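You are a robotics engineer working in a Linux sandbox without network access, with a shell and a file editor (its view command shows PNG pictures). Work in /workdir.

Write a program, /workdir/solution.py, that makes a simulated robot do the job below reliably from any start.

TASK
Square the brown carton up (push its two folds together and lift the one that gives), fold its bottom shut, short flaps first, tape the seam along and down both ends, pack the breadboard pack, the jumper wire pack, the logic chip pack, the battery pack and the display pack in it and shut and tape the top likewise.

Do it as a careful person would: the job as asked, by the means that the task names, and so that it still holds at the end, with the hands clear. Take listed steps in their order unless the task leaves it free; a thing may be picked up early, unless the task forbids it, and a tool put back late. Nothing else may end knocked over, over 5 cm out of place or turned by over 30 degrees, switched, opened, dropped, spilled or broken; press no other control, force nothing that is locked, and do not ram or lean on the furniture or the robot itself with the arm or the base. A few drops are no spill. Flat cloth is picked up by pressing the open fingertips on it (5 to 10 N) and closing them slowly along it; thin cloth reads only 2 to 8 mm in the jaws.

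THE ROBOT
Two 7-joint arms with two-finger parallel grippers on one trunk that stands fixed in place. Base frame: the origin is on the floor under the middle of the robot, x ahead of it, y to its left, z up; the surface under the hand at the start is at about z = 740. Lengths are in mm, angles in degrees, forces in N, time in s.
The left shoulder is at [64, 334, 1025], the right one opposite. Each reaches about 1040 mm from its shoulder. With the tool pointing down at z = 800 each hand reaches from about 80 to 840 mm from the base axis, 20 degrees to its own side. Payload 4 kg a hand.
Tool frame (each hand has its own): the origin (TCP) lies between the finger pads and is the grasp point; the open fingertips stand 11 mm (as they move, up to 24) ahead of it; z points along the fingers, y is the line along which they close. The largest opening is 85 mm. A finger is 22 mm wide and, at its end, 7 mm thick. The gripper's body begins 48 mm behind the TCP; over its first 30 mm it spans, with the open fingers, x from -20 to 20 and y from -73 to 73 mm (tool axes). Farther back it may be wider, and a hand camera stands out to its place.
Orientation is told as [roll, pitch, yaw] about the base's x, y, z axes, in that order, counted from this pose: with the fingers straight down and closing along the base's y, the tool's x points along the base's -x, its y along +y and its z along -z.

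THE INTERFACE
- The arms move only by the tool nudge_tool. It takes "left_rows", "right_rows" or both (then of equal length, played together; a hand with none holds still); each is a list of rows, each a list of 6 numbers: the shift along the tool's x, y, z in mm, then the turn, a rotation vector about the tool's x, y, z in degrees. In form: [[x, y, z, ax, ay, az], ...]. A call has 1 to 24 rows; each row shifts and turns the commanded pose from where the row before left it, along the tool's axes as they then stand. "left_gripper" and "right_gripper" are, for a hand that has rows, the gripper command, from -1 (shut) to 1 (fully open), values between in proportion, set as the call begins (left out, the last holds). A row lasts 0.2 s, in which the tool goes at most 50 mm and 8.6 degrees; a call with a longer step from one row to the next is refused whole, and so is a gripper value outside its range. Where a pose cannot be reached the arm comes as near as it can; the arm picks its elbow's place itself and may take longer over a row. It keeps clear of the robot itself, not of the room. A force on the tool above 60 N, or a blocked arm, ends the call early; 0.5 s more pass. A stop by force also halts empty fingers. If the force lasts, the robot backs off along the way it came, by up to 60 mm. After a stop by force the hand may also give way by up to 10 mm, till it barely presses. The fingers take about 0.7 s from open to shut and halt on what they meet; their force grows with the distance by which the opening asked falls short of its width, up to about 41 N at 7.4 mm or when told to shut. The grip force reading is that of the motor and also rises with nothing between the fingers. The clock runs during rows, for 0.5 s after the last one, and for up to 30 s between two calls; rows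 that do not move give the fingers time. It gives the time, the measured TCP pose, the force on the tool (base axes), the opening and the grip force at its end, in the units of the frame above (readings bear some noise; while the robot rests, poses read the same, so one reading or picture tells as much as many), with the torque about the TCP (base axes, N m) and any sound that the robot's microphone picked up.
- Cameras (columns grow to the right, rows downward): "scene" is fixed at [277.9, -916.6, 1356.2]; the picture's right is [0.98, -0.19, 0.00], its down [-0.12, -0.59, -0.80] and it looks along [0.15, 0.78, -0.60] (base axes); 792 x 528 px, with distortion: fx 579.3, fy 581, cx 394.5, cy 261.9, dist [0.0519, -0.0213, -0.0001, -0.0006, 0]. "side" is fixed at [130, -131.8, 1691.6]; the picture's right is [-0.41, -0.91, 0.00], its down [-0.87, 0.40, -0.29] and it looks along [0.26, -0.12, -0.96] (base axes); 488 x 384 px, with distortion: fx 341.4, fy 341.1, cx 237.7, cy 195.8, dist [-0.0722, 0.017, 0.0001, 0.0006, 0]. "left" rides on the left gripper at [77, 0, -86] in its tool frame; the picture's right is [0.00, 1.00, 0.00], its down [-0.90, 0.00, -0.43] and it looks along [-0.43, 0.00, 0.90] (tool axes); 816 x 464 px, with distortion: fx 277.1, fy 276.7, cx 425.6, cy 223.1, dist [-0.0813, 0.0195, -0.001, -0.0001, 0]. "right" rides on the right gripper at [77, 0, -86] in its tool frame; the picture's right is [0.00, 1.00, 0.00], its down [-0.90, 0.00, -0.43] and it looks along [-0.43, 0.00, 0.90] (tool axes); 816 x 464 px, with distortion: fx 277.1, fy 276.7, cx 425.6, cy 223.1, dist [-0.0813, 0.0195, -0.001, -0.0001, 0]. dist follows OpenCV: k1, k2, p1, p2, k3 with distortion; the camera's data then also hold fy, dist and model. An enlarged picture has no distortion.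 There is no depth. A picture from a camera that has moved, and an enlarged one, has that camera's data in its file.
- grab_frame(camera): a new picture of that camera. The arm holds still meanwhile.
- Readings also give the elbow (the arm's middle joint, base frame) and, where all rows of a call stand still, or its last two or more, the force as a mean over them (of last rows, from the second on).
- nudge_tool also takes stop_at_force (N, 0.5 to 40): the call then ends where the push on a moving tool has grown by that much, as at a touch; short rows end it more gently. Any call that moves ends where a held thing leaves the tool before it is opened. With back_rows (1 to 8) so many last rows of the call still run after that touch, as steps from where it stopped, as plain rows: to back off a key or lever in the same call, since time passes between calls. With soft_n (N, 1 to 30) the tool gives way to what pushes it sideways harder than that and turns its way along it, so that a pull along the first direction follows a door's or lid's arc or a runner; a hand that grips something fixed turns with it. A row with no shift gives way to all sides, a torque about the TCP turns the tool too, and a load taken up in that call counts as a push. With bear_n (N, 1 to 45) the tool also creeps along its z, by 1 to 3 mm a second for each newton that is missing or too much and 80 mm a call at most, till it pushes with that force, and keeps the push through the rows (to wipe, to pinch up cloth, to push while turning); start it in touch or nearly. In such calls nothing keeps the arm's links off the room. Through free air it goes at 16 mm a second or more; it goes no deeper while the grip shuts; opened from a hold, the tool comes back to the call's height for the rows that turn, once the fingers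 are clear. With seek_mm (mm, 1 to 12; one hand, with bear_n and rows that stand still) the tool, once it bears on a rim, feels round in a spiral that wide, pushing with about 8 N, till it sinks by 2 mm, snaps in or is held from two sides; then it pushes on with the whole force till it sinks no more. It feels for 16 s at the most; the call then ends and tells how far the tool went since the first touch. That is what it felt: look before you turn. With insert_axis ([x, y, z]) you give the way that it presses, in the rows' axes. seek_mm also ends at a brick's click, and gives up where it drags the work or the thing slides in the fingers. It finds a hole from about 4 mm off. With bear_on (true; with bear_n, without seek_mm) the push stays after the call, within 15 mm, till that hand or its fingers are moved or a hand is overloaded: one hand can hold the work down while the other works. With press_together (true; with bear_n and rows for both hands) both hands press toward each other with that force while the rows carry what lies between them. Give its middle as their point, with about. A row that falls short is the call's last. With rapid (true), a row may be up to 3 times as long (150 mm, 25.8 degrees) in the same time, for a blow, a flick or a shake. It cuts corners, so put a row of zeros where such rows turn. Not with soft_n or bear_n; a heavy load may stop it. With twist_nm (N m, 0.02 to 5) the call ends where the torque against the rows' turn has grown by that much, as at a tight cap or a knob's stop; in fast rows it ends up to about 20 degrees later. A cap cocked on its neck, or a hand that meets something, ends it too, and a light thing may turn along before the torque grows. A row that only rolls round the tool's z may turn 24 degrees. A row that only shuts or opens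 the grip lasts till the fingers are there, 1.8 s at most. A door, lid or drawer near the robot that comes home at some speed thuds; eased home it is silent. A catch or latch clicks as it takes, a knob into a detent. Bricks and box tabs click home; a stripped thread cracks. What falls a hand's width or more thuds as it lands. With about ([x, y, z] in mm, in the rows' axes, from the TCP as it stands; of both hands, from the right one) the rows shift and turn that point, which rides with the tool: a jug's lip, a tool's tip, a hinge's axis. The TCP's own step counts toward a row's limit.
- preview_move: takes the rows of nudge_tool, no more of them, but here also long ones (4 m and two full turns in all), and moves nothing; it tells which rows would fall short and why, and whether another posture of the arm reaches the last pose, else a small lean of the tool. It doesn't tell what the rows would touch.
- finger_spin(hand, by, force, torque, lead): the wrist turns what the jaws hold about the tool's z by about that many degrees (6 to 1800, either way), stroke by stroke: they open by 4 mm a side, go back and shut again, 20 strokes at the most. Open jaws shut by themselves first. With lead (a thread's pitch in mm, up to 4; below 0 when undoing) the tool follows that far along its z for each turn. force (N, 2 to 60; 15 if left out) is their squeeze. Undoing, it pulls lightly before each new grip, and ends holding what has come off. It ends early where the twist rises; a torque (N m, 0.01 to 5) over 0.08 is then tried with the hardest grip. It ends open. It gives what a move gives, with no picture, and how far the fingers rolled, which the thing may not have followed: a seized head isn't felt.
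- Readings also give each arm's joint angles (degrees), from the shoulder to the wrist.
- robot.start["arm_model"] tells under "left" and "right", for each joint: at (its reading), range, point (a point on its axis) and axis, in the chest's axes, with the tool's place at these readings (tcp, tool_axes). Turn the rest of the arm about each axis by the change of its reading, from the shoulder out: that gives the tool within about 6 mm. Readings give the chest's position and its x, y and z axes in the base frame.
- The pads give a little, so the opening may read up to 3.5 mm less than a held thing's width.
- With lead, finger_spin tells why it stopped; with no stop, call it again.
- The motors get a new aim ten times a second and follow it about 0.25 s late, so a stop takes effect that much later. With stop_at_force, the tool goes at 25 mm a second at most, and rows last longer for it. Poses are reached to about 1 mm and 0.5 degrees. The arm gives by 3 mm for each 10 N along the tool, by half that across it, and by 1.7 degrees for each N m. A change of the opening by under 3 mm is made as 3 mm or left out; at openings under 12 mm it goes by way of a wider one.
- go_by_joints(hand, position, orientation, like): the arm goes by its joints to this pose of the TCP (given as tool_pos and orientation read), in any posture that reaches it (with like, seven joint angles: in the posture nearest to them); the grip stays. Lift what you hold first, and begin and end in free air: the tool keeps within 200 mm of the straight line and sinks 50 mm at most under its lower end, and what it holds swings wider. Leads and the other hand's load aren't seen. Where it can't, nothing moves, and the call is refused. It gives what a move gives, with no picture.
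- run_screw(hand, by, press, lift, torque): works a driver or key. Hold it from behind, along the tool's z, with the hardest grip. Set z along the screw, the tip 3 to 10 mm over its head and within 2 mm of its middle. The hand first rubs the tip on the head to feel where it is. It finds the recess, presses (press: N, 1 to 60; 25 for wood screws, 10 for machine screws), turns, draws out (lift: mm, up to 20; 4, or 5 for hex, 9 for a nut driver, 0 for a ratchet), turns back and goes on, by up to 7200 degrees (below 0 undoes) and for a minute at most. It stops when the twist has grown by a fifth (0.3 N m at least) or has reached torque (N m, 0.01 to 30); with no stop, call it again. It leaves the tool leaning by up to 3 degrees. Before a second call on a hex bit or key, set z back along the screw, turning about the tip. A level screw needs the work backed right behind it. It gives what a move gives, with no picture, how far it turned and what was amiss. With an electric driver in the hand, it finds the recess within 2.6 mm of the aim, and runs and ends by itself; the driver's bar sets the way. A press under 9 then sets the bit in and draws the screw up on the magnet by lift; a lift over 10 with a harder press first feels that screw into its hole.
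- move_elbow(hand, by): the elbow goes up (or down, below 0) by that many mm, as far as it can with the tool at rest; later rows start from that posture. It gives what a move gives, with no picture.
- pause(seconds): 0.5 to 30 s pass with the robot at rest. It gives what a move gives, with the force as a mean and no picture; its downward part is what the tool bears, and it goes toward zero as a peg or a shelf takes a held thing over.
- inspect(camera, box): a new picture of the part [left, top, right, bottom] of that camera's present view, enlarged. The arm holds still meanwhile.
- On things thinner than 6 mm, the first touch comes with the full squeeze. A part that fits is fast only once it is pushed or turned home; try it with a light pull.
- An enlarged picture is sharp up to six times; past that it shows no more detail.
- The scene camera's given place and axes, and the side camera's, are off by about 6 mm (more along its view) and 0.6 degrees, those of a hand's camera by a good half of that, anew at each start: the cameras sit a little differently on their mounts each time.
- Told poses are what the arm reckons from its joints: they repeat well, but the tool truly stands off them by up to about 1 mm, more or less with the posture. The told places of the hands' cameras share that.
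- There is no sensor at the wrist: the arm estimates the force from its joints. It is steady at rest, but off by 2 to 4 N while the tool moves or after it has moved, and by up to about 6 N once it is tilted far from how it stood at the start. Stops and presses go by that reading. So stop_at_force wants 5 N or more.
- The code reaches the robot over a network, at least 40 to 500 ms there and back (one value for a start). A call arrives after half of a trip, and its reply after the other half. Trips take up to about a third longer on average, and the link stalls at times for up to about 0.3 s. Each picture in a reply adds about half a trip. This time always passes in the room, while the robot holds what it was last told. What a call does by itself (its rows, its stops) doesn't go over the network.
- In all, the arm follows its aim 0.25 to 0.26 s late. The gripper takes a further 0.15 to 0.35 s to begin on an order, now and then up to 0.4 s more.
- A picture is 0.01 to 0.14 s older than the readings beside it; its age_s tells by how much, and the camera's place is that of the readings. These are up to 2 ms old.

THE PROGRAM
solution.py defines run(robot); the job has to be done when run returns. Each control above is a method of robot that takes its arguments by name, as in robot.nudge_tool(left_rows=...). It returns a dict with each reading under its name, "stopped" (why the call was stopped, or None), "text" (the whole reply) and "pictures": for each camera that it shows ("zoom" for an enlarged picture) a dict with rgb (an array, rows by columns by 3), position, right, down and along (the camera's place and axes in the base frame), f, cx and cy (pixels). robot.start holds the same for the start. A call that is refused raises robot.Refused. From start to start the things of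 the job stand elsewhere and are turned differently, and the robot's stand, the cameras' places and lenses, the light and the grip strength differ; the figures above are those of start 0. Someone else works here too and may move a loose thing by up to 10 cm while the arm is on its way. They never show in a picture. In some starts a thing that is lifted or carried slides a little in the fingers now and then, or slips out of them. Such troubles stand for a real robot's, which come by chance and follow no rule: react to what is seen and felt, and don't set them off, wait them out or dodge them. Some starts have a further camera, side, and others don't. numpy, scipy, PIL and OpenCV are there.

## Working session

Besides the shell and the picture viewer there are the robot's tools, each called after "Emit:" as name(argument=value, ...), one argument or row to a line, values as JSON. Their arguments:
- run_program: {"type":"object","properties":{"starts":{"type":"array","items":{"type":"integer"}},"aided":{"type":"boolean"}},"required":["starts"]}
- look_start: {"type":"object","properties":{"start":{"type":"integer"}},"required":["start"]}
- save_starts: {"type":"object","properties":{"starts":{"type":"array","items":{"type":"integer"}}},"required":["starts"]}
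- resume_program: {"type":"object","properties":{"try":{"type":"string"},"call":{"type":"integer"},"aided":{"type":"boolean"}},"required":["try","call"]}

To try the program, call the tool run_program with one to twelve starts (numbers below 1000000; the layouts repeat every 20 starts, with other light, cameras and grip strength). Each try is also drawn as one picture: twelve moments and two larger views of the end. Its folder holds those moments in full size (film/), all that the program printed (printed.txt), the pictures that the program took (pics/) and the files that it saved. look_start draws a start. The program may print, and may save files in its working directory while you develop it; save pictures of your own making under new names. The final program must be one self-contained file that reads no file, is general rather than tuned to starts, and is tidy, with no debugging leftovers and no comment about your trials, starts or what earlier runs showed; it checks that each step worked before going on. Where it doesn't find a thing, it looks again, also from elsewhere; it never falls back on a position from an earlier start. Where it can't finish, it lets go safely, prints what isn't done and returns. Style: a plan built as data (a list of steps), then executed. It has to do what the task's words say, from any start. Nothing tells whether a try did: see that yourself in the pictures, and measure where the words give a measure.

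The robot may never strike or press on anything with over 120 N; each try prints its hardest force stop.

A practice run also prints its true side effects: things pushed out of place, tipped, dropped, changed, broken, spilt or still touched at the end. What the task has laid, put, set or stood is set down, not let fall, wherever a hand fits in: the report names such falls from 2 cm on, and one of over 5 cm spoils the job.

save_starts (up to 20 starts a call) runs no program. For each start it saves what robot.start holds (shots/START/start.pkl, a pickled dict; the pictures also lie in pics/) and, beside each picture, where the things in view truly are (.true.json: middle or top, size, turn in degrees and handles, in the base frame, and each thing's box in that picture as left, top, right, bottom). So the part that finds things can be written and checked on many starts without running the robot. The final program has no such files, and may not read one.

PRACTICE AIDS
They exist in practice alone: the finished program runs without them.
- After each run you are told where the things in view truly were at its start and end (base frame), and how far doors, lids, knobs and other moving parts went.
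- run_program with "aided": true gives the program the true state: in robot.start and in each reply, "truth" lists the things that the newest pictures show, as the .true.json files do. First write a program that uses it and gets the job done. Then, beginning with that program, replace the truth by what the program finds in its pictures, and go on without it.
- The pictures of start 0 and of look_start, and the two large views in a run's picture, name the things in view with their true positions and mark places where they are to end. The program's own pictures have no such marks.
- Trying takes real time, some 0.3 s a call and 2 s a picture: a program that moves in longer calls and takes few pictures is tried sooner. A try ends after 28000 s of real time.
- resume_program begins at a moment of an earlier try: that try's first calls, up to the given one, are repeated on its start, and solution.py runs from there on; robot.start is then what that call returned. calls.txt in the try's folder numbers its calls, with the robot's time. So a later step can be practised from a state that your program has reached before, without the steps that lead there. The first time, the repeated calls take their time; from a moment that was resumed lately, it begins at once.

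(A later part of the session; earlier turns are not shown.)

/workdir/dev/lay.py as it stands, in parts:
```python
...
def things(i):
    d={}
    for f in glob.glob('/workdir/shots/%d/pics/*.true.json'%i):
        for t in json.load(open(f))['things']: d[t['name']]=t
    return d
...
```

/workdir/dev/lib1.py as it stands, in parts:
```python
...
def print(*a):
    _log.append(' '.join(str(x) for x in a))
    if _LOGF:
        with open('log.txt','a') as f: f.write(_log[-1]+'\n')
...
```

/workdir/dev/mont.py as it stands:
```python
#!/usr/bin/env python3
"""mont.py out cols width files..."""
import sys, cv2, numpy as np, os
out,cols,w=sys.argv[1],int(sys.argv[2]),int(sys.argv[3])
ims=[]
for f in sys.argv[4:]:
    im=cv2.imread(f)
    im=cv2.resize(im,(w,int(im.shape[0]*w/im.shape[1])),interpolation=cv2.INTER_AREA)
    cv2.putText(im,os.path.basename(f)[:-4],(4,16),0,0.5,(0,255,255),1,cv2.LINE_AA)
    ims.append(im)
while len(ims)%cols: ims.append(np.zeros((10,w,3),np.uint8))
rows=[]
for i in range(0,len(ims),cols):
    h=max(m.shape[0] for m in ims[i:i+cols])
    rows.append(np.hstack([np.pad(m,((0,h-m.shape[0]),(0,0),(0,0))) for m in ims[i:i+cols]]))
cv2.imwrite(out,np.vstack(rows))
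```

```bash
cd /workdir; for f in e10 e11 e12 e19 e20 e21; do echo "#### $f"; cat dev/$f.py; done; cat dev/last.sh dev/dry.py
```

```text
#### e10
def main(b):
    C=T([382,-163,740],Rz(13)); mid=(C@[0,-50,60,1])[:3]
    w=44; W=('rw','lw'); R=['right']
    def sh(a): return -75*(1-cos(min(a,90)))
    def Lp(a,d,tilt,up=0): return C@T([0,106-d+sh(a),up+1.5+22*sin(tilt)],Rx(-tilt))@T([0,11,0])@tool([0,0,0],Rz(-90),w)
    def Rp(a,d,low,dz=0):
        if a<=90: return C@T([0,-105+sh(a)-151*cos(a)+d,8+150*sin(a-2)+dz])@tool([0,-11,-low],Rz(90),w)
        s=150-low+6; return C@T([0,-105+sh(a)-s*cos(a)+d,2+s*sin(a)+dz])@tool([0,-11,0],Rz(90),w)
    b.cmd['left']=Lp(0,18,0); b.cmd['right']=Rp(2,18,6)
    b.pic('scene')
    S=((4,20),(7,16),(12,10),(20,5),(30,3))
    b.move(left=[Lp(a,d,0) for a,d in S],right=[Rp(a,d,6) for a,d in S],step=5); b.log('a30',only=W)
    S=((45,15,10),(60,25,14),(75,30,18),(90,33,18))
    b.move(left=[Lp(a,0,t) for a,t,l in S],right=[Rp(a,0,l) for a,t,l in S],step=15,astep=6); b.log('a90',only=W)
    def rest(top):
        b.move(right=[Rp(a,0,18) for a in np.arange(top,34,-8.)],step=20); b.log('rest',only=W)
    def go(top,t):
        b.move(right=[Rp(a,0,18) for a in np.arange(top,34,-8.)[::-1]],step=20); b.log('at%d'%top,only=W)
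        if t: b.pause(t)
    rest(90); go(90,20); rest(90); b.pause(10); b.carton()
    go(100,0); rest(100); go(100,15); rest(100)
    go(103,0)
    b.move(left=[Lp(90,-30,33,5),Lp(90,-110,33,70),Lp(90,-180,20,150)],right=Rp(103,0,18,-2),step=25); b.log('left out',only=W)
    for a in (110,120,130): b.move(right=Rp(a,0,18,-2),step=12); b.log('a%d'%a,R,only=W)
    rest(130); b.pause(5); b.carton()
    b.zoom('scene',mid,600)
#### e11
def clamp_pose(M,side,du,tilt,az,w,v=0,h=0):
    R=clampT(side,tilt,az)
    tip=np.array([v,side*(du+11*sin(tilt)),h]); return M@T(tip-R[:,2]*tip_ahead(w),R)
def tumble(b,M0,M1,w=70,tilt=32,az0=-45,lift=75):
    """M0: frame at clamp centre (x fwd,y along u,z up); M1 the same after"""
    SIDE={'left':1,'right':-1}
    def P(h,M,du,az): return clamp_pose(M,SIDE[h],du,tilt,az,w)
    def path(h,du): 
        o=[]
        for t in np.linspace(0,1,7):
            M=blend(M0,M1,t); M[2,3]=max(M0[2,3],M1[2,3])+25+ (lift-25)*np.sin(np.pi*min(1,t*1.0))**.7 if 0<t<1 else M[2,3]+25+(30 if t==0 else 0)
            o.append(P(h,M,du,az0+90*t))
        return o
    return P,path
def main(b):
    b.pic('scene'); C=frame(b); print(b.cs())
    b.move(left=T([0,0,200])@b.cmd['left'],right=T([0,0,100])@b.cmd['right'],lw=70,rw=70)
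    M0=C@T([0,0,82]); M1=T([440,-230,740+122.5],Rz(0))@T([7,0,0])
    P,path=tumble(b,M0,M1)
    for h in HANDS:
        b.fly(h,[T([0,0,170])@P(h,M0,135,-45),P(h,M0,105,-45)]+path(h,105)); b.log('fly')
    b.move(left=P('left',M0,135,-45),right=P('right',M0,135,-45)); b.log('beside')
    b.zoom('scene',M0[:3,3],700); b.pic('left'); b.pic('right')
    for du in (108,105,103,101,100):
        b.move(left=P('left',M0,du,-45),right=P('right',M0,du,-45),step=15); b.log('clamp%d'%du)
    L,R=path('left',100),path('right',100)
    b.move(left=L[:1],right=R[:1],step=25); b.log('lift')
    b.move(left=L[1:4],right=R[1:4],step=25,astep=6); b.log('half'); b.zoom('scene',M0[:3,3]+[0,0,60],700)
    b.move(left=L[4:],right=R[4:],step=25,astep=6); b.log('turned'); b.zoom('scene',M0[:3,3]+[0,0,60],700)
    for dz in (6,2,0):
        M=T([0,0,dz])@M1; b.move(left=P('left',M,100,45),right=P('right',M,100,45),step=10); b.log('down%d'%dz)
    b.move(left=P('left',M1,135,45),right=P('right',M1,135,45),step=10); b.log('open')
    b.pause(2); b.zoom('scene',M1[:3,3],700); b.log('end')
    for n in b.fresh:
        if 'carton' in n: print(n,b.truth[n].get('centre'),b.truth[n].get('pivot'),b.truth[n].get('axis'))
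#### e12
def main(b):
    b.pic('scene'); K=T([442.5,-230,861]); w=10; only=('lbf','rbf','lw','fbf','bbf','ftf','btf')
    b.move(left=[T([0,40,0])@b.cmd['left'],T([0,60,200])@b.cmd['left']],right=[T([0,-40,0])@b.cmd['right'],T([0,-60,200])@b.cmd['right']],lw=w,rw=w)
    def P(h,phi,gap=0,s=55): k=SIDE[h]; return on_flap(K,[0,107*k,42],[0,k,0],phi,s,Rx(-12*k)@Rz(-90*k),w,gap)
    for h in HANDS: b.fly(h,[T([0,0,100])@P(h,0,25),P(h,0),P(h,90),P(h,135)])
    def go(phis,gap=0): b.move(left=[P('left',a,gap) for a in phis],right=[P('right',a,gap) for a in phis],step=20)
    go([0],20); b.log('at',only=only)
    for top,t in ((45,0),(90,0),(90,15),(115,0),(130,0),(130,10)):
        go(list(np.arange(top,-1,-15.)[::-1])); b.log('bent%d'%top,only=only)
        if t: b.pause(t)
        if top==130 and t: b.zoom('scene',K[:3,3]+[0,0,60],600)
        go(list(np.arange(top,-1,-15.)),5); b.log('   rest',(),only=only)
    b.pause(20); b.log('later',(),only=only); b.zoom('scene',K[:3,3]+[0,0,60],600); b.pic('side')
#### e19
def main(b):
    b.pic('scene'); S=T([441.3,-228.5,908.8],Rz(1)); only=('lbf','rbf','fbf','bbf'); mid=S[:3,3]+[0,0,20]
    b.move(left=T([0,30,130])@b.cmd['left'],right=T([0,-30,130])@b.cmd['right'],lw=60,rw=85)
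    def A(dz,dx=0): return S@tool([58+dx,0,-5.8+dz],Ry(-3)@Rz(180),85)
    def N(phi,gap=0):
        lean=np.interp(phi,[30,80],[22,35]); R=Ry(-lean); e=np.array([-76.5+75*sin(phi)-1.8*cos(phi),-20,-1.8+75*cos(phi)+1.8*sin(phi)])
        slope=min(lean,90-phi); heel=e-16*np.array([cos(slope),0,sin(slope)])
        return S@tool(heel+11*R[:,0]+[0,0,gap],R,60)
    def Fa(phi,gap=0,s=52): return on_flap(S,[76.5,-62,-1.8],[1,0,0],phi,s,Rx(12)@Ry(8)@Rz(180),14,gap)
    def heel(p,yaw,lean,w):
        R=Rz(yaw)@Ry(-lean); return S@tool(np.array(p)+11*R[:,0],R,w)
    def H(phi,gap=0): return heel([-50*(1-sin(phi)),-15,50*cos(phi)+gap],-35,43,85)
    def An(gap): return heel([-58,-15,gap],0,35,85)
    b.fly('left',[N(0,60),N(0),N(90),H(50,30),H(90)],flip=0); b.move(left=N(0,10))
    b.fly('right',[A(130,-10),A(0),Fa(0,20),Fa(90)],flip=0)
    b.move(right=[A(45,-3),A(30)]); b.move(right=A(0),step=12); b.log('bridge',only=only)
    b.move(left=N(0,-5),step=8); b.move(left=[N(a,-6) for a in (10,20)],step=6); b.log('n20',only=only)
    b.move(left=[N(35,-4),N(50,-3),N(65,-2),N(80,-1)],step=8); b.log('n80',only=only)
    b.move(right=[A(60,-3),A(110,0)],rw=14); b.move(left=N(90,-6),step=8); b.log('n90',only=only)
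    b.move(right=[T([0,0,45])@Fa(0,18),Fa(0,18),Fa(0,3)])
    b.move(right=[Fa(a) for a in (0,10,20,35,50,62)],step=8); b.log('f62',only=only)
    b.move(left=[N(80),N(70),N(60),N(50)],right=[Fa(68),Fa(75),Fa(82),Fa(90,-5)],step=12); b.log('swap',only=only)
    b.move(left=[N(45,30),H(50,45)],step=25,lw=85); b.move(right=Fa(90,-5)); b.log('re',only=only); b.zoom('scene',mid,500)
    b.move(left=[H(50,5),H(60),H(75),H(90,-8)],step=12); b.log('hold',only=only); b.zoom('scene',mid,500)
    b.move(right=[Fa(90,10),T([0,-60,150])@Fa(90)],step=30); b.move(left=H(90,-8)); b.log('held',only=only)
    G=T([404,-518,769],Rz(5)); gx=-115; nose=np.array([153.5,0,-28])
    def P(p,be,up=0): return T([0,0,up])@G@T(nose)@T(R=Ry(p))@T(-nose)@grip(be,gx)
    b.move(rw=50); b.move(right=[P(0,5,300),P(0,5,70)]); b.pic('right'); b.move(right=P(0,5),step=20); b.move(rw=21,hold=6); b.log('grip',['right']); print(b.r['right_gripper_force'],b.r['right_joint angles'])
    for t in (.33,.66,1):
        b.move(right=[P(53*k,5+95*k) for k in np.linspace(t-.33,t,4)[1:]],step=20,astep=4); b.log('pivot',['right']); print(b.r['right_moment'],b.r['right_joint angles']); b.zoom('scene',[450,-520,850],500); b.gun()
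    b.move(rw=0,hold=4)
    b.move(right=[P(70,100,10),P(90,100,40)],step=30); b.log('up',['right']); b.pic('right'); b.pic('scene'); b.gun(); print(b.r['right_moment'],b.r['right_joint angles'],b.pose('right')@inv(grip(100,gx)))
    g=grip(100,gx); b.held(g)
    def U(u,z,th,x=0): return S@gun_at([x,u,z],th,0)@g
    b.move(right=[U(-280,40,0,0),U(-180,40,0,95),U(60,40,0,95),U(160,40,5,40),U(150,-55,5)]); b.log('start',only=only); b.zoom('scene',mid,600); b.pic('right'); print(b.r['right_joint angles'])
#### e20
def main(b):
    b.pic('scene'); S=T([419.5,-225.5,908.8],Rz(-3)); only=('fbf','bbf','ftf','lw'); mid=S[:3,3]+[0,0,20]
    G=T([404,-518,769],Rz(5)); gx=-115; nose=np.array([153.5,0,-28])
    Hh=T([0,0,40])@G@T(nose)@T(R=Ry(90))@T(-nose)@grip(100,gx)
    g=inv(T([594,-503,916],Rz(5)@Ry(84)))@T([.6,-1.1,-.6])@Hh; print(np.round(g,2)); b.held(g)
    def U(u,z,th,x=0): return S@gun_at([x,u,z],th,0)@g
    def heel(p,yaw,lean,w):
        R=Rz(yaw)@Ry(-lean); return S@tool(np.array(p)+11*R[:,0],R,w)
    def H(phi,gap=0): return heel([-50*(1-sin(phi)),-25,50*cos(phi)+gap],-35,43,85)
    def An(gap): return heel([-58,-25,gap],-10,30,85)
    b.move(left=[T([0,0,3])@b.cmd['left'],H(90,2),H(90,-12)],right=U(150,-55,5),step=10); b.log('hold',only=only)
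    b.move(right=U(110,-55,5),step=8); b.log('wall',only=only); b.zoom('scene',mid,500)
    b.move(right=U(110,-10,5),step=10); b.log('up',only=only)
    b.move(right=[U(110,2,5),U(106,6,5),U(100,7,5),U(70,7,5)],step=5); b.log('corner',only=only); b.pic('right')
    b.move(left=[H(90,12),An(12)],step=15); b.move(left=An(-12),right=U(70,7,5),step=10); b.log('anchor',only=only); b.zoom('scene',mid,500)
    b.move(right=[U(0,7,-15),U(-95,7,-42)],step=10); b.log('end',only=only); print(b.r['right_joint angles']); b.zoom('scene',mid,500)
    b.move(right=[U(-106,6,-44),U(-112,2,-46),U(-113,-10,-52),U(-113,-55,-52)],step=6); b.log('down',only=only); print(b.r['right_joint angles'],b.r['right_moment']); b.zoom('scene',mid,500); b.pic('right')
    b.move(right=U(-122,-55,-30),step=6,astep=3); b.log('tilt',only=only)
    b.move(right=U(-150,-55,-30),step=10); b.log('off',only=only); b.zoom('scene',mid,500)
    b.move(right=U(-170,-55,0),step=10); b.log('off',only=only)
    b.move(right=U(-260,20,0),step=15); b.log('off',only=only); b.pic('right')
    b.move(left=[An(15),T([0,200,100])@An(15)]); b.log('free',only=only); b.zoom('scene',mid,500); b.pic('side'); b.gun()
    b.move(right=U(-300,60,-10)); b.pic('right')
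#### e21
def main(b):
    b.pic('scene'); S0=T([419.5,-225.5,908.8],Rz(-3)); only=('fbf','bbf','ftf','lw'); 
    S,sk=topframe(b,908.8); mid=S[:3,3]+[0,0,0]; print(S[:3,3],sk)
    G=T([404,-518,769],Rz(5)); gx=-115; nose=np.array([153.5,0,-28])
    Hh=T([0,0,40])@G@T(nose)@T(R=Ry(90))@T(-nose)@grip(100,gx)
    g=inv(T([594,-503,916],Rz(5)@Ry(84)))@T([.6,-1.1,-.6])@Hh; b.held(g)
    def U(u,z,th,x=0,S=S): return S@gun_at([x,u,z],th,0)@g
    def heel(p,yaw,lean,w):
        R=Rz(yaw)@Ry(-lean); return S@tool(np.array(p)+11*R[:,0],R,w)
    def An(gap): return heel([-62,10,gap],0,25,60)
    def L(t): b.log(t,['right'],only=only); print('     M',b.r['right_moment'])
    b.move(left=[T([0,0,15])@b.cmd['left'],An(15)],step=15,lw=60); b.move(left=An(-7),right=U(70,5,5,0,S0),step=10); b.log('anchor')
    for u,z in ((40,5),(10,6.5),(-20,8),(-50,9.5),(-80,11)):
        b.move(right=U(u,z,5,15),step=10); L('u%d'%u)
    b.pic('side'); b.zoom('scene',mid,400)
    b.move(right=U(-80,30,5,15),step=10); L('up'); b.move(right=U(-200,30,0,15)); L('away');  b.move(right=[U(0,25,0,25),U(160,25,5,25),U(150,-80,5,45)]); L('wall')
    W=S@T([0,107,0])@T(R=Rz(sk))@T([0,-107,0])
    for u,z in ((120,-80),(116,-65),(112,-50),(108,-35),(104,-20)):
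        b.move(right=U(u,z,5,45,W),step=5); L('w%d'%u)
    b.move(right=U(150,-20,5,45,W),step=10); L('off'); b.zoom('scene',mid,400)
    b.move(right=U(250,10,15,0,W),step=20); L('off'); b.zoom('scene',mid,400); b.gun()
#!/bin/bash
# last.sh [cols width npics]: print log of newest run and montage its pictures
rm -f /workdir/view/a.png; d=${D:-$(ls -d /workdir/runs/* | tail -1)}; echo $d; cut -c1-${CW:-190} $d/log.txt | tail -${N:-60}; tail -5 $d/printed.txt
cd $d/pics; f=$(ls *.png | grep -v '^000' | grep -E "${G:-.}" | tail -${3:-6}); [ -n "$f" ] && /workdir/dev/mont.py /workdir/view/a.png ${1:-3} ${2:-500} $f
"""dry.py: run solution.py on an ideal robot, tracking joint margins"""
import sys,pickle,runpy,os,builtins
import lib1,col
from lib1 import *
print=builtins.print
class Dry:
    class Refused(Exception): pass
    def __init__(s,start,truth=()):
        s.start=pickle.load(open('/workdir/shots/%d/start.pkl'%start,'rb')); s.t=0; s.truth=list(truth)
        s.P={h:T(s.start[h+'_tool_pos'],rpy2R(s.start[h+'_orientation'])) for h in HANDS}
        s.q={h:np.array(s.start[h+'_joint angles']) for h in HANDS}; s.w={h:85. for h in HANDS}; s.low={h:99 for h in HANDS}; s.n=0; s.held=None
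    def rep(s):
        r=dict(t=s.t,text='',stopped=None,truth=s.truth,pictures={}); s.n+=1
        for h in HANDS:
            r.update({h+'_tool_pos':s.P[h][:3,3].copy(),h+'_orientation':R2rpy(s.P[h][:3,:3]),h+'_wrist_force':[0,0,0],h+'_opening':s.w[h],h+'_joint angles':s.q[h],h+'_gripper_force':0,h+'_moment':[0,0,0]})
        return r
    def track(s,h,far=False):
        S=sols(h,s.P[h])
        if S is None: print('  call',s.n,h,'UNREACHABLE',s.P[h][:3,3]); return -99
        Q=S[0].reshape(-1,7); Q=s.q[h]+wrap(Q-s.q[h]); m=np.minimum(Q-LIM[:,0],LIM[:,1]-Q).min(1)
        d=np.linalg.norm(Q-s.q[h],axis=1); i=(d-(0 if far else 1.2)*np.minimum(m,20)).argmin(); s.q[h]=Q[i]; return m[i]
    def nudge_tool(s,**a):
        lo={h:(99,0) for h in HANDS}; near=(99,)
        for h in HANDS:
            if h+'_gripper' in a: s.w[h]=42.5*(a[h+'_gripper']+1)
        n=len(a.get('left_rows',a.get('right_rows')))
        for k in range(n):
            for h in HANDS:
                if h+'_rows' not in a: continue
                r=a[h+'_rows'][k]
                s.P[h]=s.P[h]@T(r[:3],Rot.from_rotvec(r[3:],degrees=True).as_matrix()); m=s.track(h)
                if m<lo[h][0]: lo[h]=m,s.q[h]
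            A={h:col.arm(h,s.P[h],s.q[h],s.w[h]) for h in HANDS}
            if s.held is not None: A['right']=np.vstack([A['right'],col.put(col.gun(),s.P['right']@inv(s.held))])
            g=col.gap(A['left'],A['right'])
            if g[0]<near[0]: near=g
        for h in HANDS:
            if lo[h][0]<6: print('  call',s.n+1,h,'margin %.0f'%lo[h][0],np.round(lo[h][1]))
        if near[0]<25: print('  call',s.n+1,'gap %.0f'%near[0],near[1],near[2])
        s.t+=.8+.2*n; return s.rep()
    def go_by_joints(s,hand,position,orientation,like=None):
        s.P[hand]=T(position,rpy2R(orientation)); old=s.q[hand]
        if like is not None: s.q[hand]=np.array(like)
        s.track(hand,True); s.t+=1+np.abs(old-s.q[hand]).max()/30; return s.rep()
    def pause(s,seconds): s.t+=seconds; return s.rep()
    def grab_frame(s,camera): r=s.rep(); r['pictures']={camera:s.start['pictures'].get(camera)}; return r
    def inspect(s,camera,box): r=s.rep(); r['pictures']={'zoom':s.start['pictures'].get(camera)}; return r
if __name__=='__main__':
    os.makedirs('/tmp/dry',exist_ok=True); os.chdir('/tmp/dry'); open('log.txt','w')
    import json,glob
    st=int(sys.argv[1]); tr=[t for f in glob.glob('/workdir/shots/%d/pics/*.true.json'%st) for t in json.load(open(f))['things']]
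    rb=Dry(st,tr)
    if len(sys.argv)>2: exec(sys.argv[2])
    runpy.run_path('/workdir/solution.py')['run'](rb); print('t',rb.t,'calls',rb.n)
    print(''.join(l for l in open('log.txt') if 'fly' in l and 'margin' in l))
```

```bash
cd /workdir; for f in e7 e8 e15 e16; do echo "#### $f"; cat dev/$f.py; done; cat dev/col.py dev/vt.py dev/lay.py; ls runs | tail -40; ls shots/17 shots/17/pics; cat shots/17/pics/*scene*.true.json | head -c 5000
```

```text
#### e7
def main(b):
    b.pic('scene')
    C=T([382,-163,740],Rz(13)); mid=(C@[0,-50,60,1])[:3]
    w=44; W=('rw','lw'); R=['right']
    RL=Rx(0)@Rz(-90); RR=Rx(0)@Rz(90)
    b.move(left=C@tool([0,122,120],RL,w),right=C@tool([0,-274,120],RR,w),lw=w,rw=w); b.log('above')
    b.move(left=C@tool([0,122,1.5],RL,w),right=C@tool([0,-274,2],RR,w),step=30); b.log('down')
    b.zoom('left',(C@[-45,105,4,1])[:3],60); b.zoom('right',(C@[-45,-255,8,1])[:3],60)
    b.move(left=C@tool([0,117,1.5],RL,w),right=C@tool([0,-267,2],RR,w),step=5); b.log('near')
    for d in range(2,20,2):
        b.move(left=C@tool([0,117-d,1.5],RL,w),right=C@tool([0,-267+d,2],RR,w),step=5); b.log('push%d'%d,only=W)
        if b.truth['brown carton left wall']['now']>8 or b.r['stopped']: break
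    b.zoom('scene',mid,600)
    b.pause(2); b.carton()
#### e8
def main(b):
    C=T([382,-163,740],Rz(13)); mid=(C@[0,-50,60,1])[:3]
    w=44; W=('rw','lw'); R=['right']
    def Lp(d,tilt): return C@T([0,106-d,1.5+22*np.sin(np.radians(tilt))],Rx(-tilt))@T([0,11,0])@tool([0,0,0],Rz(-90),w)
    def Rp(a,d,low,tilt=0): return C@T([0,-105-151*np.cos(np.radians(a))+d,8+150*np.sin(np.radians(a-2))],Rx(tilt))@tool([0,-11,-low],Rz(90),w)
    b.cmd['left']=Lp(18,0); b.cmd['right']=Rp(2,18,6)
    b.pic('scene')
    b.move(left=Lp(20,0),right=Rp(4,20,6),step=3); b.log('a4',only=W)
    for a,d in ((7,16),(12,10),(20,5),(30,3)):
        b.move(left=Lp(d,0),right=Rp(a,d,6),step=6); b.log('a%d'%a,only=W)
    b.move(left=Lp(2,30),right=Rp(45,2,10),step=8,astep=4); b.log('a45',only=W)
    b.move(right=[Rp(60,2,14),Rp(75,1,18),Rp(90,0,18)],step=12); b.log('a90',only=W)
    b.zoom('scene',mid,600)
    for a in (80,70,55): b.move(right=Rp(a,0,18),step=12); b.log('back%d'%a,only=W)
    b.pause(3); b.carton()
    b.move(left=Lp(2,50),right=Rp(70,0,18,25),step=12)
    b.move(right=[Rp(90,0,18,30),Rp(105,0,18,40),Rp(115,0,18,45)],step=12); b.log('a115',only=W)
    b.zoom('scene',mid,600)
    for a in (100,85,65): b.move(right=Rp(a,0,18,30),step=12); b.log('back%d'%a,only=W)
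    b.pause(3); b.carton()
#### e15
def main(b):
    b.pic('scene'); K=T([441.3,-228.5,861],Rz(1)); only=('lbf','rbf','lw','fbf','bbf','ftf','btf'); mid=K[:3,3]+[0,0,60]
    b.move(left=T([0,30,130])@b.cmd['left'],right=T([0,-30,130])@b.cmd['right'],lw=60,rw=85)
    def A(dz,dx=0): return K@tool([58+dx,0,42+dz],Ry(-3)@Rz(180),85)
    def N(phi,gap=0):
        lean=np.interp(phi,[30,80],[22,35]); R=Ry(-lean); e=np.array([-76.5+75*sin(phi)-1.8*cos(phi),-20,46+75*cos(phi)+1.8*sin(phi)])
        slope=min(lean,90-phi); heel=e-16*np.array([cos(slope),0,sin(slope)])
        return K@tool(heel+11*R[:,0]+[0,0,gap],R,60)
    def Fa(phi,gap=0,s=60): return on_flap(K,[76.5,-20,46],[1,0,0],phi,s,Ry(10)@Rz(180),60,gap)
    wh=50
    def H(phi,gap=0,u=72):
        R=Rx(-30)@Rz(-90); s=48
        return K@tool([-76.5+s*sin(phi)+wh/2+3.5,u,47.8+s*cos(phi)+5.5+gap],R,wh)
    b.fly('left',[N(0,60),N(0),N(90),H(50,30),H(90)]); b.move(left=N(0,10))
    b.fly('right',[A(130,-10),A(0),Fa(0,20),Fa(90)])
    b.move(right=[A(45,-3),A(30)]); b.move(right=A(0),step=12); b.log('bridge',only=only)
    b.move(left=N(0,-5),step=8); b.log('n0',only=only); b.move(left=[N(a,-6) for a in (10,20)],step=6); b.log('n20',only=only); b.zoom('scene',mid,500)
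    b.move(left=[N(35,-4),N(50,-3)],step=8); b.log('n50',only=only); b.move(left=[N(65,-2),N(80,-1)],step=8); b.log('n80',only=only); b.zoom('scene',mid,500)
    b.move(right=[A(60,-3),A(110,0)],rw=60); b.move(left=N(90,-6),step=8); b.log('n90',only=only)
    b.move(right=[T([0,0,45])@Fa(0,18),Fa(0,18),Fa(0,3)])
    b.move(right=[Fa(a) for a in (0,10,20)],step=8); b.log('f20',only=only)
    b.move(right=[Fa(a) for a in (35,50,65,80)]+[Fa(90,-6)],step=10); b.log('f90',only=only); b.zoom('scene',mid,500)
    b.move(left=[N(a) for a in (75,60,45)]+[N(45,35),H(50,45)],step=25,lw=wh); b.log('re',only=only)
    b.move(left=[H(50,5),H(60),H(75),H(90,-8)],step=12); b.log('hold',only=only)
    b.move(right=[Fa(90,10),Fa(90,150)],step=30); b.log('held',only=only)
    b.zoom('scene',mid,500); b.pic('left'); b.pic('right')
    G=T([404,-518,769],Rz(5))
    g=grip(30,-45)
    b.move(rw=50); b.fly('right',[T([0,0,250])@G@g,G@g,T([0,0,250])@G@g,gun_at(K[:3,3]+[0,-120,0],10,180)@grip(34,-46),gun_at(K[:3,3]+[0,100,60],10,180)@grip(34,-46)])
    b.move(right=G@g@T([0,0,-70])); b.move(right=G@g,step=20); b.move(rw=0,hold=5); b.log('grip',['right'])
    b.move(right=[T([0,0,30])@G@g,T([0,0,250])@G@g],step=30); b.pic('scene'); b.gun(); b.log('lifted')
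#### e16
def main(b):
    b.pic('scene'); K=T([432.5,-228,861],Rz(1)); only=('fbf','bbf'); mid=K[:3,3]+[0,-40,30]
    g=grip(31,-45)
    def G(u,z,th): return K@gun_at([0,u,z],th,180)@g
    def tapes(): print('   ',[(n,b.truth[n].get('centre'),b.truth[n].get('size')) for n in b.fresh if 'tape' in n])
    b.cmd['left']=T([0,0,-4])@b.cmd['left']
    b.move(right=G(-135,-5,28))
    b.move(right=G(-116,-5,28),step=5); b.log('press',only=only); b.zoom('scene',mid,500); b.pic('right')
    b.move(right=G(-116,45,18),step=10); b.log('up',only=only); b.zoom('scene',mid,500)
    b.move(right=[G(-108.8-8*cos(a),47.8+8*sin(a),18-a/9) for a in (0,30,60,90)],step=5); b.log('corner',only=only)
    b.move(right=G(-40,55.8,10),step=10); b.log('along',only=only); b.zoom('scene',mid,500); b.pic('right'); b.pic('side'); tapes()
"""sphere models"""
from lib1 import *
def hand(w):
    S=[]; a=tip_ahead(w)
    for s in (1,-1):
        for z in (a-5,a-15,a-25):
            for x in (-6,6): S.append((x,s*(w/2+4),z,5))
        o=63+(75-63)*w/85
        for t in (0,.33,.66,1):
            for x in (-10,10): S.append((x,s*((w/2+12)*(1-t)+(o-10)*t),-22-48*t,10))
    for z in (-75,-100,-130): S.append((0,0,z,38))
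    for y in (-8,8):
        for z in (-98,-115): S.append((-44,y,z,13))
    S.append((84,0,-102,22)); S.append((55,0,-110,12))
    for y in (-25,25): S.append((60,y,-155,25))
    for z in (-170,-205,-240,-275,-309): S.append((0,0,z,47))
    return np.array(S,float)
def gun():
    S=[]
    for a in range(0,360,30):
        for z in (-14,14): S.append((37+40*cos(a),7+40*sin(a),z,15))
    for z in (-16,0,14): S.append((141.5,-51.5,z,12.5))
    for t in (.25,.5,.75): S.append((141.5-70*t,-51.5+25*t,-20,10))
    for x in range(-140,-30,20): S.append((x,-19,0,14))
    return np.array(S,float)
def put(S,P): return np.c_[S[:,:3]@P[:3,:3].T+P[:3,3],S[:,3]]
def limb(a,b,r,n=7): return np.array([list(a+(b-a)*t)+[r] for t in np.linspace(0,1,n)])
def gap(A,B):
    d=np.linalg.norm(A[:,None,:3]-B[None,:,:3],axis=2)-A[:,None,3]-B[None,:,3]; i,j=np.unravel_index(d.argmin(),d.shape); return d[i,j],A[i,:3],B[j,:3]
def arm(h,P,q,w):
    sg=SG[h]; a,b=np.radians(q[0]*sg[0]),np.radians(q[1]*sg[1]); E=SH[h]+L1*np.array([np.cos(a)*np.sin(b),np.sin(a)*np.sin(b),np.cos(b)]); W=P[:3,3]-L3*P[:3,2]
    return np.vstack([put(hand(w),P),limb(W,E,48),limb(E,SH[h],52)])
import numpy as np, cv2, json, sys
sys.path.insert(0,'/workdir/dev')
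from lib0 import project
def load(p):
    p=p[:-4] if p.endswith('.png') else p
    d=json.load(open(p+'.json')); d={k:(np.array(v,float) if isinstance(v,list) else v) for k,v in d.items()}
    d['rgb']=cv2.imread(p+'.png')[:,:,::-1].copy(); return d
def ray(pic,uv):
    uv=np.atleast_2d(np.array(uv,float))
    K=np.array([[pic['f'],0,pic['cx']],[0,pic.get('fy',pic['f']),pic['cy']],[0,0,1]])
    n=cv2.undistortPointsIter(uv.reshape(-1,1,2),K,np.array(pic.get('dist',np.zeros(5)),float),None,None,(3,30,1e-8)).reshape(-1,2)
    d=n[:,:1]*pic['right']+n[:,1:]*pic['down']+pic['along']
    return d/np.linalg.norm(d,axis=1,keepdims=True)
def onz(pic,uv,z):
    d=ray(pic,uv); return pic['position']+d*((z-pic['position'][2])/d[:,2:])
def tri(obs):
    A=np.zeros((3,3));b=np.zeros(3)
    for pic,uv in obs:
        d=ray(pic,uv)[0]; M=np.eye(3)-np.outer(d,d); A+=M; b+=M@pic['position']
    P=np.linalg.solve(A,b); return P,[np.round(project(p,P)[0]-uv,1) for p,uv in obs]
def plane(pic,O,ex,ey,xr,yr,res,grid=None):
    xs=np.arange(xr[0],xr[1],res); ys=np.arange(yr[1],yr[0],-res)
    X,Y=np.meshgrid(xs,ys); P=np.array(O,float)+X.reshape(-1,1)*np.array(ex)+Y.reshape(-1,1)*np.array(ey)
    uv=project(pic,P).astype(np.float32); uv[(P-pic['position'])@pic['along']<5]=-1
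    im=cv2.remap(pic['rgb'],uv[:,0].reshape(X.shape),uv[:,1].reshape(X.shape),cv2.INTER_CUBIC)[:,:,::-1].copy()
    if grid:
        ov=im.copy()
        for x in np.arange(np.ceil(xr[0]/grid)*grid,xr[1],grid):
            c=int(round((x-xr[0])/res)); cv2.line(ov,(c,0),(c,im.shape[0]),(255,255,0),1); cv2.putText(im,'%d'%x,(c+2,12),0,0.4,(255,255,255),1,cv2.LINE_AA)
        for y in np.arange(np.ceil(yr[0]/grid)*grid,yr[1],grid):
            c=int(round((yr[1]-y)/res)); cv2.line(ov,(0,c),(im.shape[1],c),(255,255,0),1); cv2.putText(im,'%d'%y,(2,c-2),0,0.4,(255,255,255),1,cv2.LINE_AA)
        im=cv2.addWeighted(im,.75,ov,.25,0)
    return im
import json,glob,numpy as np,cv2
def things(i):
    d={}
    for f in glob.glob('/workdir/shots/%d/pics/*.true.json'%i):
        for t in json.load(open(f))['things']: d[t['name']]=t
    return d
if __name__=='__main__':
    ims=[]
    for i in range(20):
        d=things(i); im=np.full((330,420,3),255,np.uint8)
        def px(p): return (int((350-p[1])*.36),int((850-p[0])*.4))
        def poly(c,yaw,pts,col):
            a=np.radians(yaw); R=np.array([[np.cos(a),-np.sin(a)],[np.sin(a),np.cos(a)]])
            cv2.polylines(im,[np.array([px(np.array(c[:2])+R@p) for p in pts])],True,col,1)
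        for x in range(200,801,100): cv2.line(im,px((x,350)),px((x,-800)),(225,225,225)); cv2.putText(im,str(x),px((x,350)),0,.3,(0,0,0))
        for y in range(-700,301,100): cv2.line(im,px((850,y)),px((50,y)),(225,225,225)); cv2.putText(im,str(y),px((60,y+30)),0,.3,(0,0,0))
        for n,t in d.items():
            c=t.get('centre'); 
            if n=='brown carton': poly(c,t['yaw']+90,[(-122,106),(122,106),(122,-256),(-122,-256)],(20,80,150)); cv2.circle(im,px(c),2,(20,80,150),-1)
            elif n=='red tape gun': poly(c,t['yaw'],[(-153,-30),(-153,-8),(-17,-8),(0,45),(37,61),(75,45),(153,-50),(141,-63),(37,-47)],(0,0,255))
            elif 'brown carton' in n: pass
            elif c is not None and 'size' in t:
                s=t['size']; poly(c,t.get('yaw',0),[(-s[0]/2,-s[1]/2),(s[0]/2,-s[1]/2),(s[0]/2,s[1]/2),(-s[0]/2,s[1]/2)],(0,0,0) if 'tray' in n else (200,100,0) if 'pack' in n else (0,160,0))
        poly((410,-210),0,[(-78,109),(78,109),(78,-109),(-78,-109)],(255,0,255))
        cv2.putText(im,str(i),(380,20),0,.6,(0,0,0)); ims.append(im)
    cv2.imwrite('/workdir/view/a.png',np.vstack([np.hstack(ims[k:k+4]) for k in range(0,20,4)]))
002_start0
003_start0
004_start4
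005_start6
005_start7
006_start7
007_start7
008_start17
009_start17
010_start17
011_start17
012_start17
013_start17
014_start17
015_start17
016_start17
017_start17
018_start17
019_start17
020_start17
021_start17
022_start17
023_start17
024_start17
025_start17
026_start17
027_start17
028_start17
029_start17
030_start17
031_start17
shots/17:
pics
start.pkl

shots/17/pics:
000_left.json
000_left.png
000_left.true.json
000_right.json
000_right.png
000_right.true.json
000_scene.json
000_scene.png
000_scene.true.json
000_side.json
000_side.png
000_side.true.json
{"time_s": 0.0, "things": [{"name": "brown carton", "centre": [382.0, -163.0, 742.0], "size": [210.0, 91.0, 4.0], "yaw": -77.0, "tilt": 0, "foot_top_z": [740.0, 743.0], "box": [345, 306, 479, 371]}, {"name": "breadboard pack", "centre": [479.0, 35.0, 753.0], "size": [56.0, 86.0, 18.0], "yaw": 83.0, "tilt": 0, "foot_top_z": [744.0, 762.0], "box": [226, 291, 290, 353]}, {"name": "brown carton inside", "top": [344.0, -172.0, 818.0], "size": [198.0, 138.0], "yaw": -77.0}, {"name": "jumper wire pack", "centre": [499.0, 118.0, 758.0], "size": [44.0, 76.0, 28.0], "yaw": 83.0, "tilt": 0, "foot_top_z": [744.0, 772.0], "box": [161, 303, 215, 366]}, {"name": "logic chip pack", "centre": [365.0, 47.0, 756.0], "size": [42.0, 62.0, 24.0], "yaw": 83.0, "tilt": 0, "foot_top_z": [744.0, 768.0], "box": [263, 346, 318, 406]}, {"name": "battery pack", "centre": [397.0, 128.0, 757.0], "size": [50.0, 66.0, 26.0], "yaw": 83.0, "tilt": 0, "foot_top_z": [744.0, 770.0], "box": [182, 354, 245, 422]}, {"name": "display pack", "centre": [306.0, 138.0, 755.0], "size": [40.0, 52.0, 22.0], "yaw": 83.0, "tilt": 0, "foot_top_z": [744.0, 766.0], "box": [210, 414, 264, 477]}, {"name": "brown carton back wall", "centre": [417.0, -309.0, 751.0], "moves": "turns",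 "axis": [-0.97, -0.23, 0.0], "pivot": [441.0, -411.0, 749.0], "now": 178.0, "shut_open": [90.0, 0.0], "box": [422, 218, 561, 307]}, {"name": "brown carton back top flap", "centre": [498.0, -289.0, 751.0], "handles": [[527.0, -282.0, 751.0]], "moves": "turns", "axis": [-0.23, 0.97, 0.0], "pivot": [461.0, -298.0, 751.0], "now": 0.0, "shut_open": [90.0, 0.0], "box": [385, 203, 508, 276]}, {"name": "brown carton back bottom flap", "centre": [335.0, -328.0, 751.0], "handles": [[314.0, -368.0, 751.0]], "moves": "turns", "axis": [0.23, -0.97, 0.0], "pivot": [372.0, -319.0, 751.0], "now": 0.0, "shut_open": [90.0, 0.0], "box": [477, 241, 605, 331]}, {"name": "red tape gun", "centre": [405.0, -512.0, 769.0], "size": [307.0, 125.0, 58.0], "yaw": 7.0, "tilt": 0, "foot_top_z": [740.0, 798.0], "handles": [[314.0, -540.0, 769.0]], "box": [540, 150, 671, 246]}, {"name": "brown carton front top flap", "centre": [464.0, -144.0, 742.0], "handles": [[493.0, -137.0, 742.0]], "moves": "turns", "axis": [0.23, -0.97, 0.0], "pivot": [426.0, -152.0, 742.0], "now": 0.0, "shut_open": [90.0, 0.0], "box": [308, 259, 422, 334]}, {"name": "black goods tray", "centre": [405.0, 84.0, 746.0], "size": [180.0, 290.0, 12.0], "yaw": 83.0, "tilt": 0, "foot_top_z": [740.0, 752.0], "box": [143, 285, 366, 498]}, {"name": "brown carton left wall", "centre": [375.0, -134.0, 748.0], "moves": "turns", "axis": [-0.97, -0.23, 0.0], "pivot": [392.0, -207.0, 749.0], "now": 2.0, "shut_open": [90.0, 0.0], "box": [348, 278, 473, 367]}, {"name": "brown carton left top flap", "centre": [453.0, -115.0, 748.0], "handles": [[482.0, -108.0, 748.0]], "moves": "turns", "axis": [-0.23, 0.97, -0.03], "pivot": [416.0, -124.0, 748.0], "now": 0.0, "shut_open": [90.0, 0.0], "box": [310, 258, 424, 332]}, {"name": "brown carton front bottom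 flap", "centre": [301.0, -182.0, 742.0], "handles": [[264.0, -156.0, 742.0]], "moves": "turns", "axis": [-0.23, 0.97, 0.0], "pivot": [338.0, -174.0, 742.0], "now": 0.0, "shut_open": [90.0, 0.0], "box": [402, 306, 548, 401]}]}
```

View /workdir/start0/pics/000_scene.png

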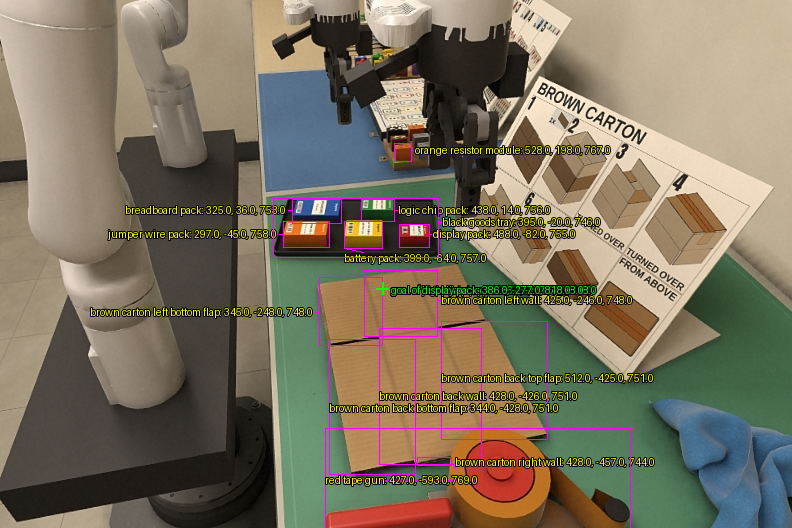

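```bash
cd /workdir; ./py dev/lay.py; ./py - <<'E'
from lay import *
for i in range(20):
    d=things(i); c=d['brown carton']; g=d['red tape gun']; t=d['black goods tray']
    print(i,c['centre'][:2],c['yaw'],'gun',g['centre'][:2],g['yaw'],'tray',t['centre'][:2],t['yaw'],[n for n in d if 'carton' not in n and 'pack' not in n and n not in ('red tape gun','black goods tray')])
E
sed -n 1,12p runs/015_start17/calls.txt | cut -c1-150; tail -8 runs/015_start17/log.txt
```

```text
0 [425.0, -276.0] -89.0 gun [427.0, -593.0] -4.0 tray [395.0, -20.0] -102.0 ['orange resistor module']
1 9.0 s go_by_joints
2 22.7 s go_by_joints
3 24.4 s nudge_tool
4 24.8 s grab_frame
5 27.5 s nudge_tool
6 29.1 s nudge_tool
7 29.6 s grab_frame
8 30.2 s inspect
9 30.8 s grab_frame
10 31.4 s inspect
11 33.0 s nudge_tool
12 34.1 s nudge_tool
brown carton left top flap [443.0, -123.0, 782.0] [443.0, -123.0, 820.0] [-1.0, 0.0, 0.0]
brown carton left wall [443.0, -123.0, 861.0] [518.0, -125.0, 861.0] [0.0, 0.0, 1.0]
brown carton back bottom flap [519.0, -230.0, 945.0] [519.0, -230.0, 907.0] [0.0, -1.0, 0.0]
brown carton back wall [519.0, -230.0, 861.0] [517.0, -335.0, 861.0] [0.0, 0.0, 1.0]
brown carton right bottom flap [442.0, -337.0, 941.0] [442.0, -337.0, 903.0] [-1.0, 0.0, 0.0]
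brown carton [366.0, -230.0, 861.0] None None
brown carton left bottom flap [443.0, -123.0, 941.0] [443.0, -123.0, 903.0] [1.0, 0.0, 0.0]
brown carton right wall [442.0, -337.0, 861.0] [367.0, -335.0, 861.0] [0.0, 0.0, 1.0]Traceback (most recent call last):
  File "<stdin>", line 3, in <module>
KeyError: 'red tape gun'
```

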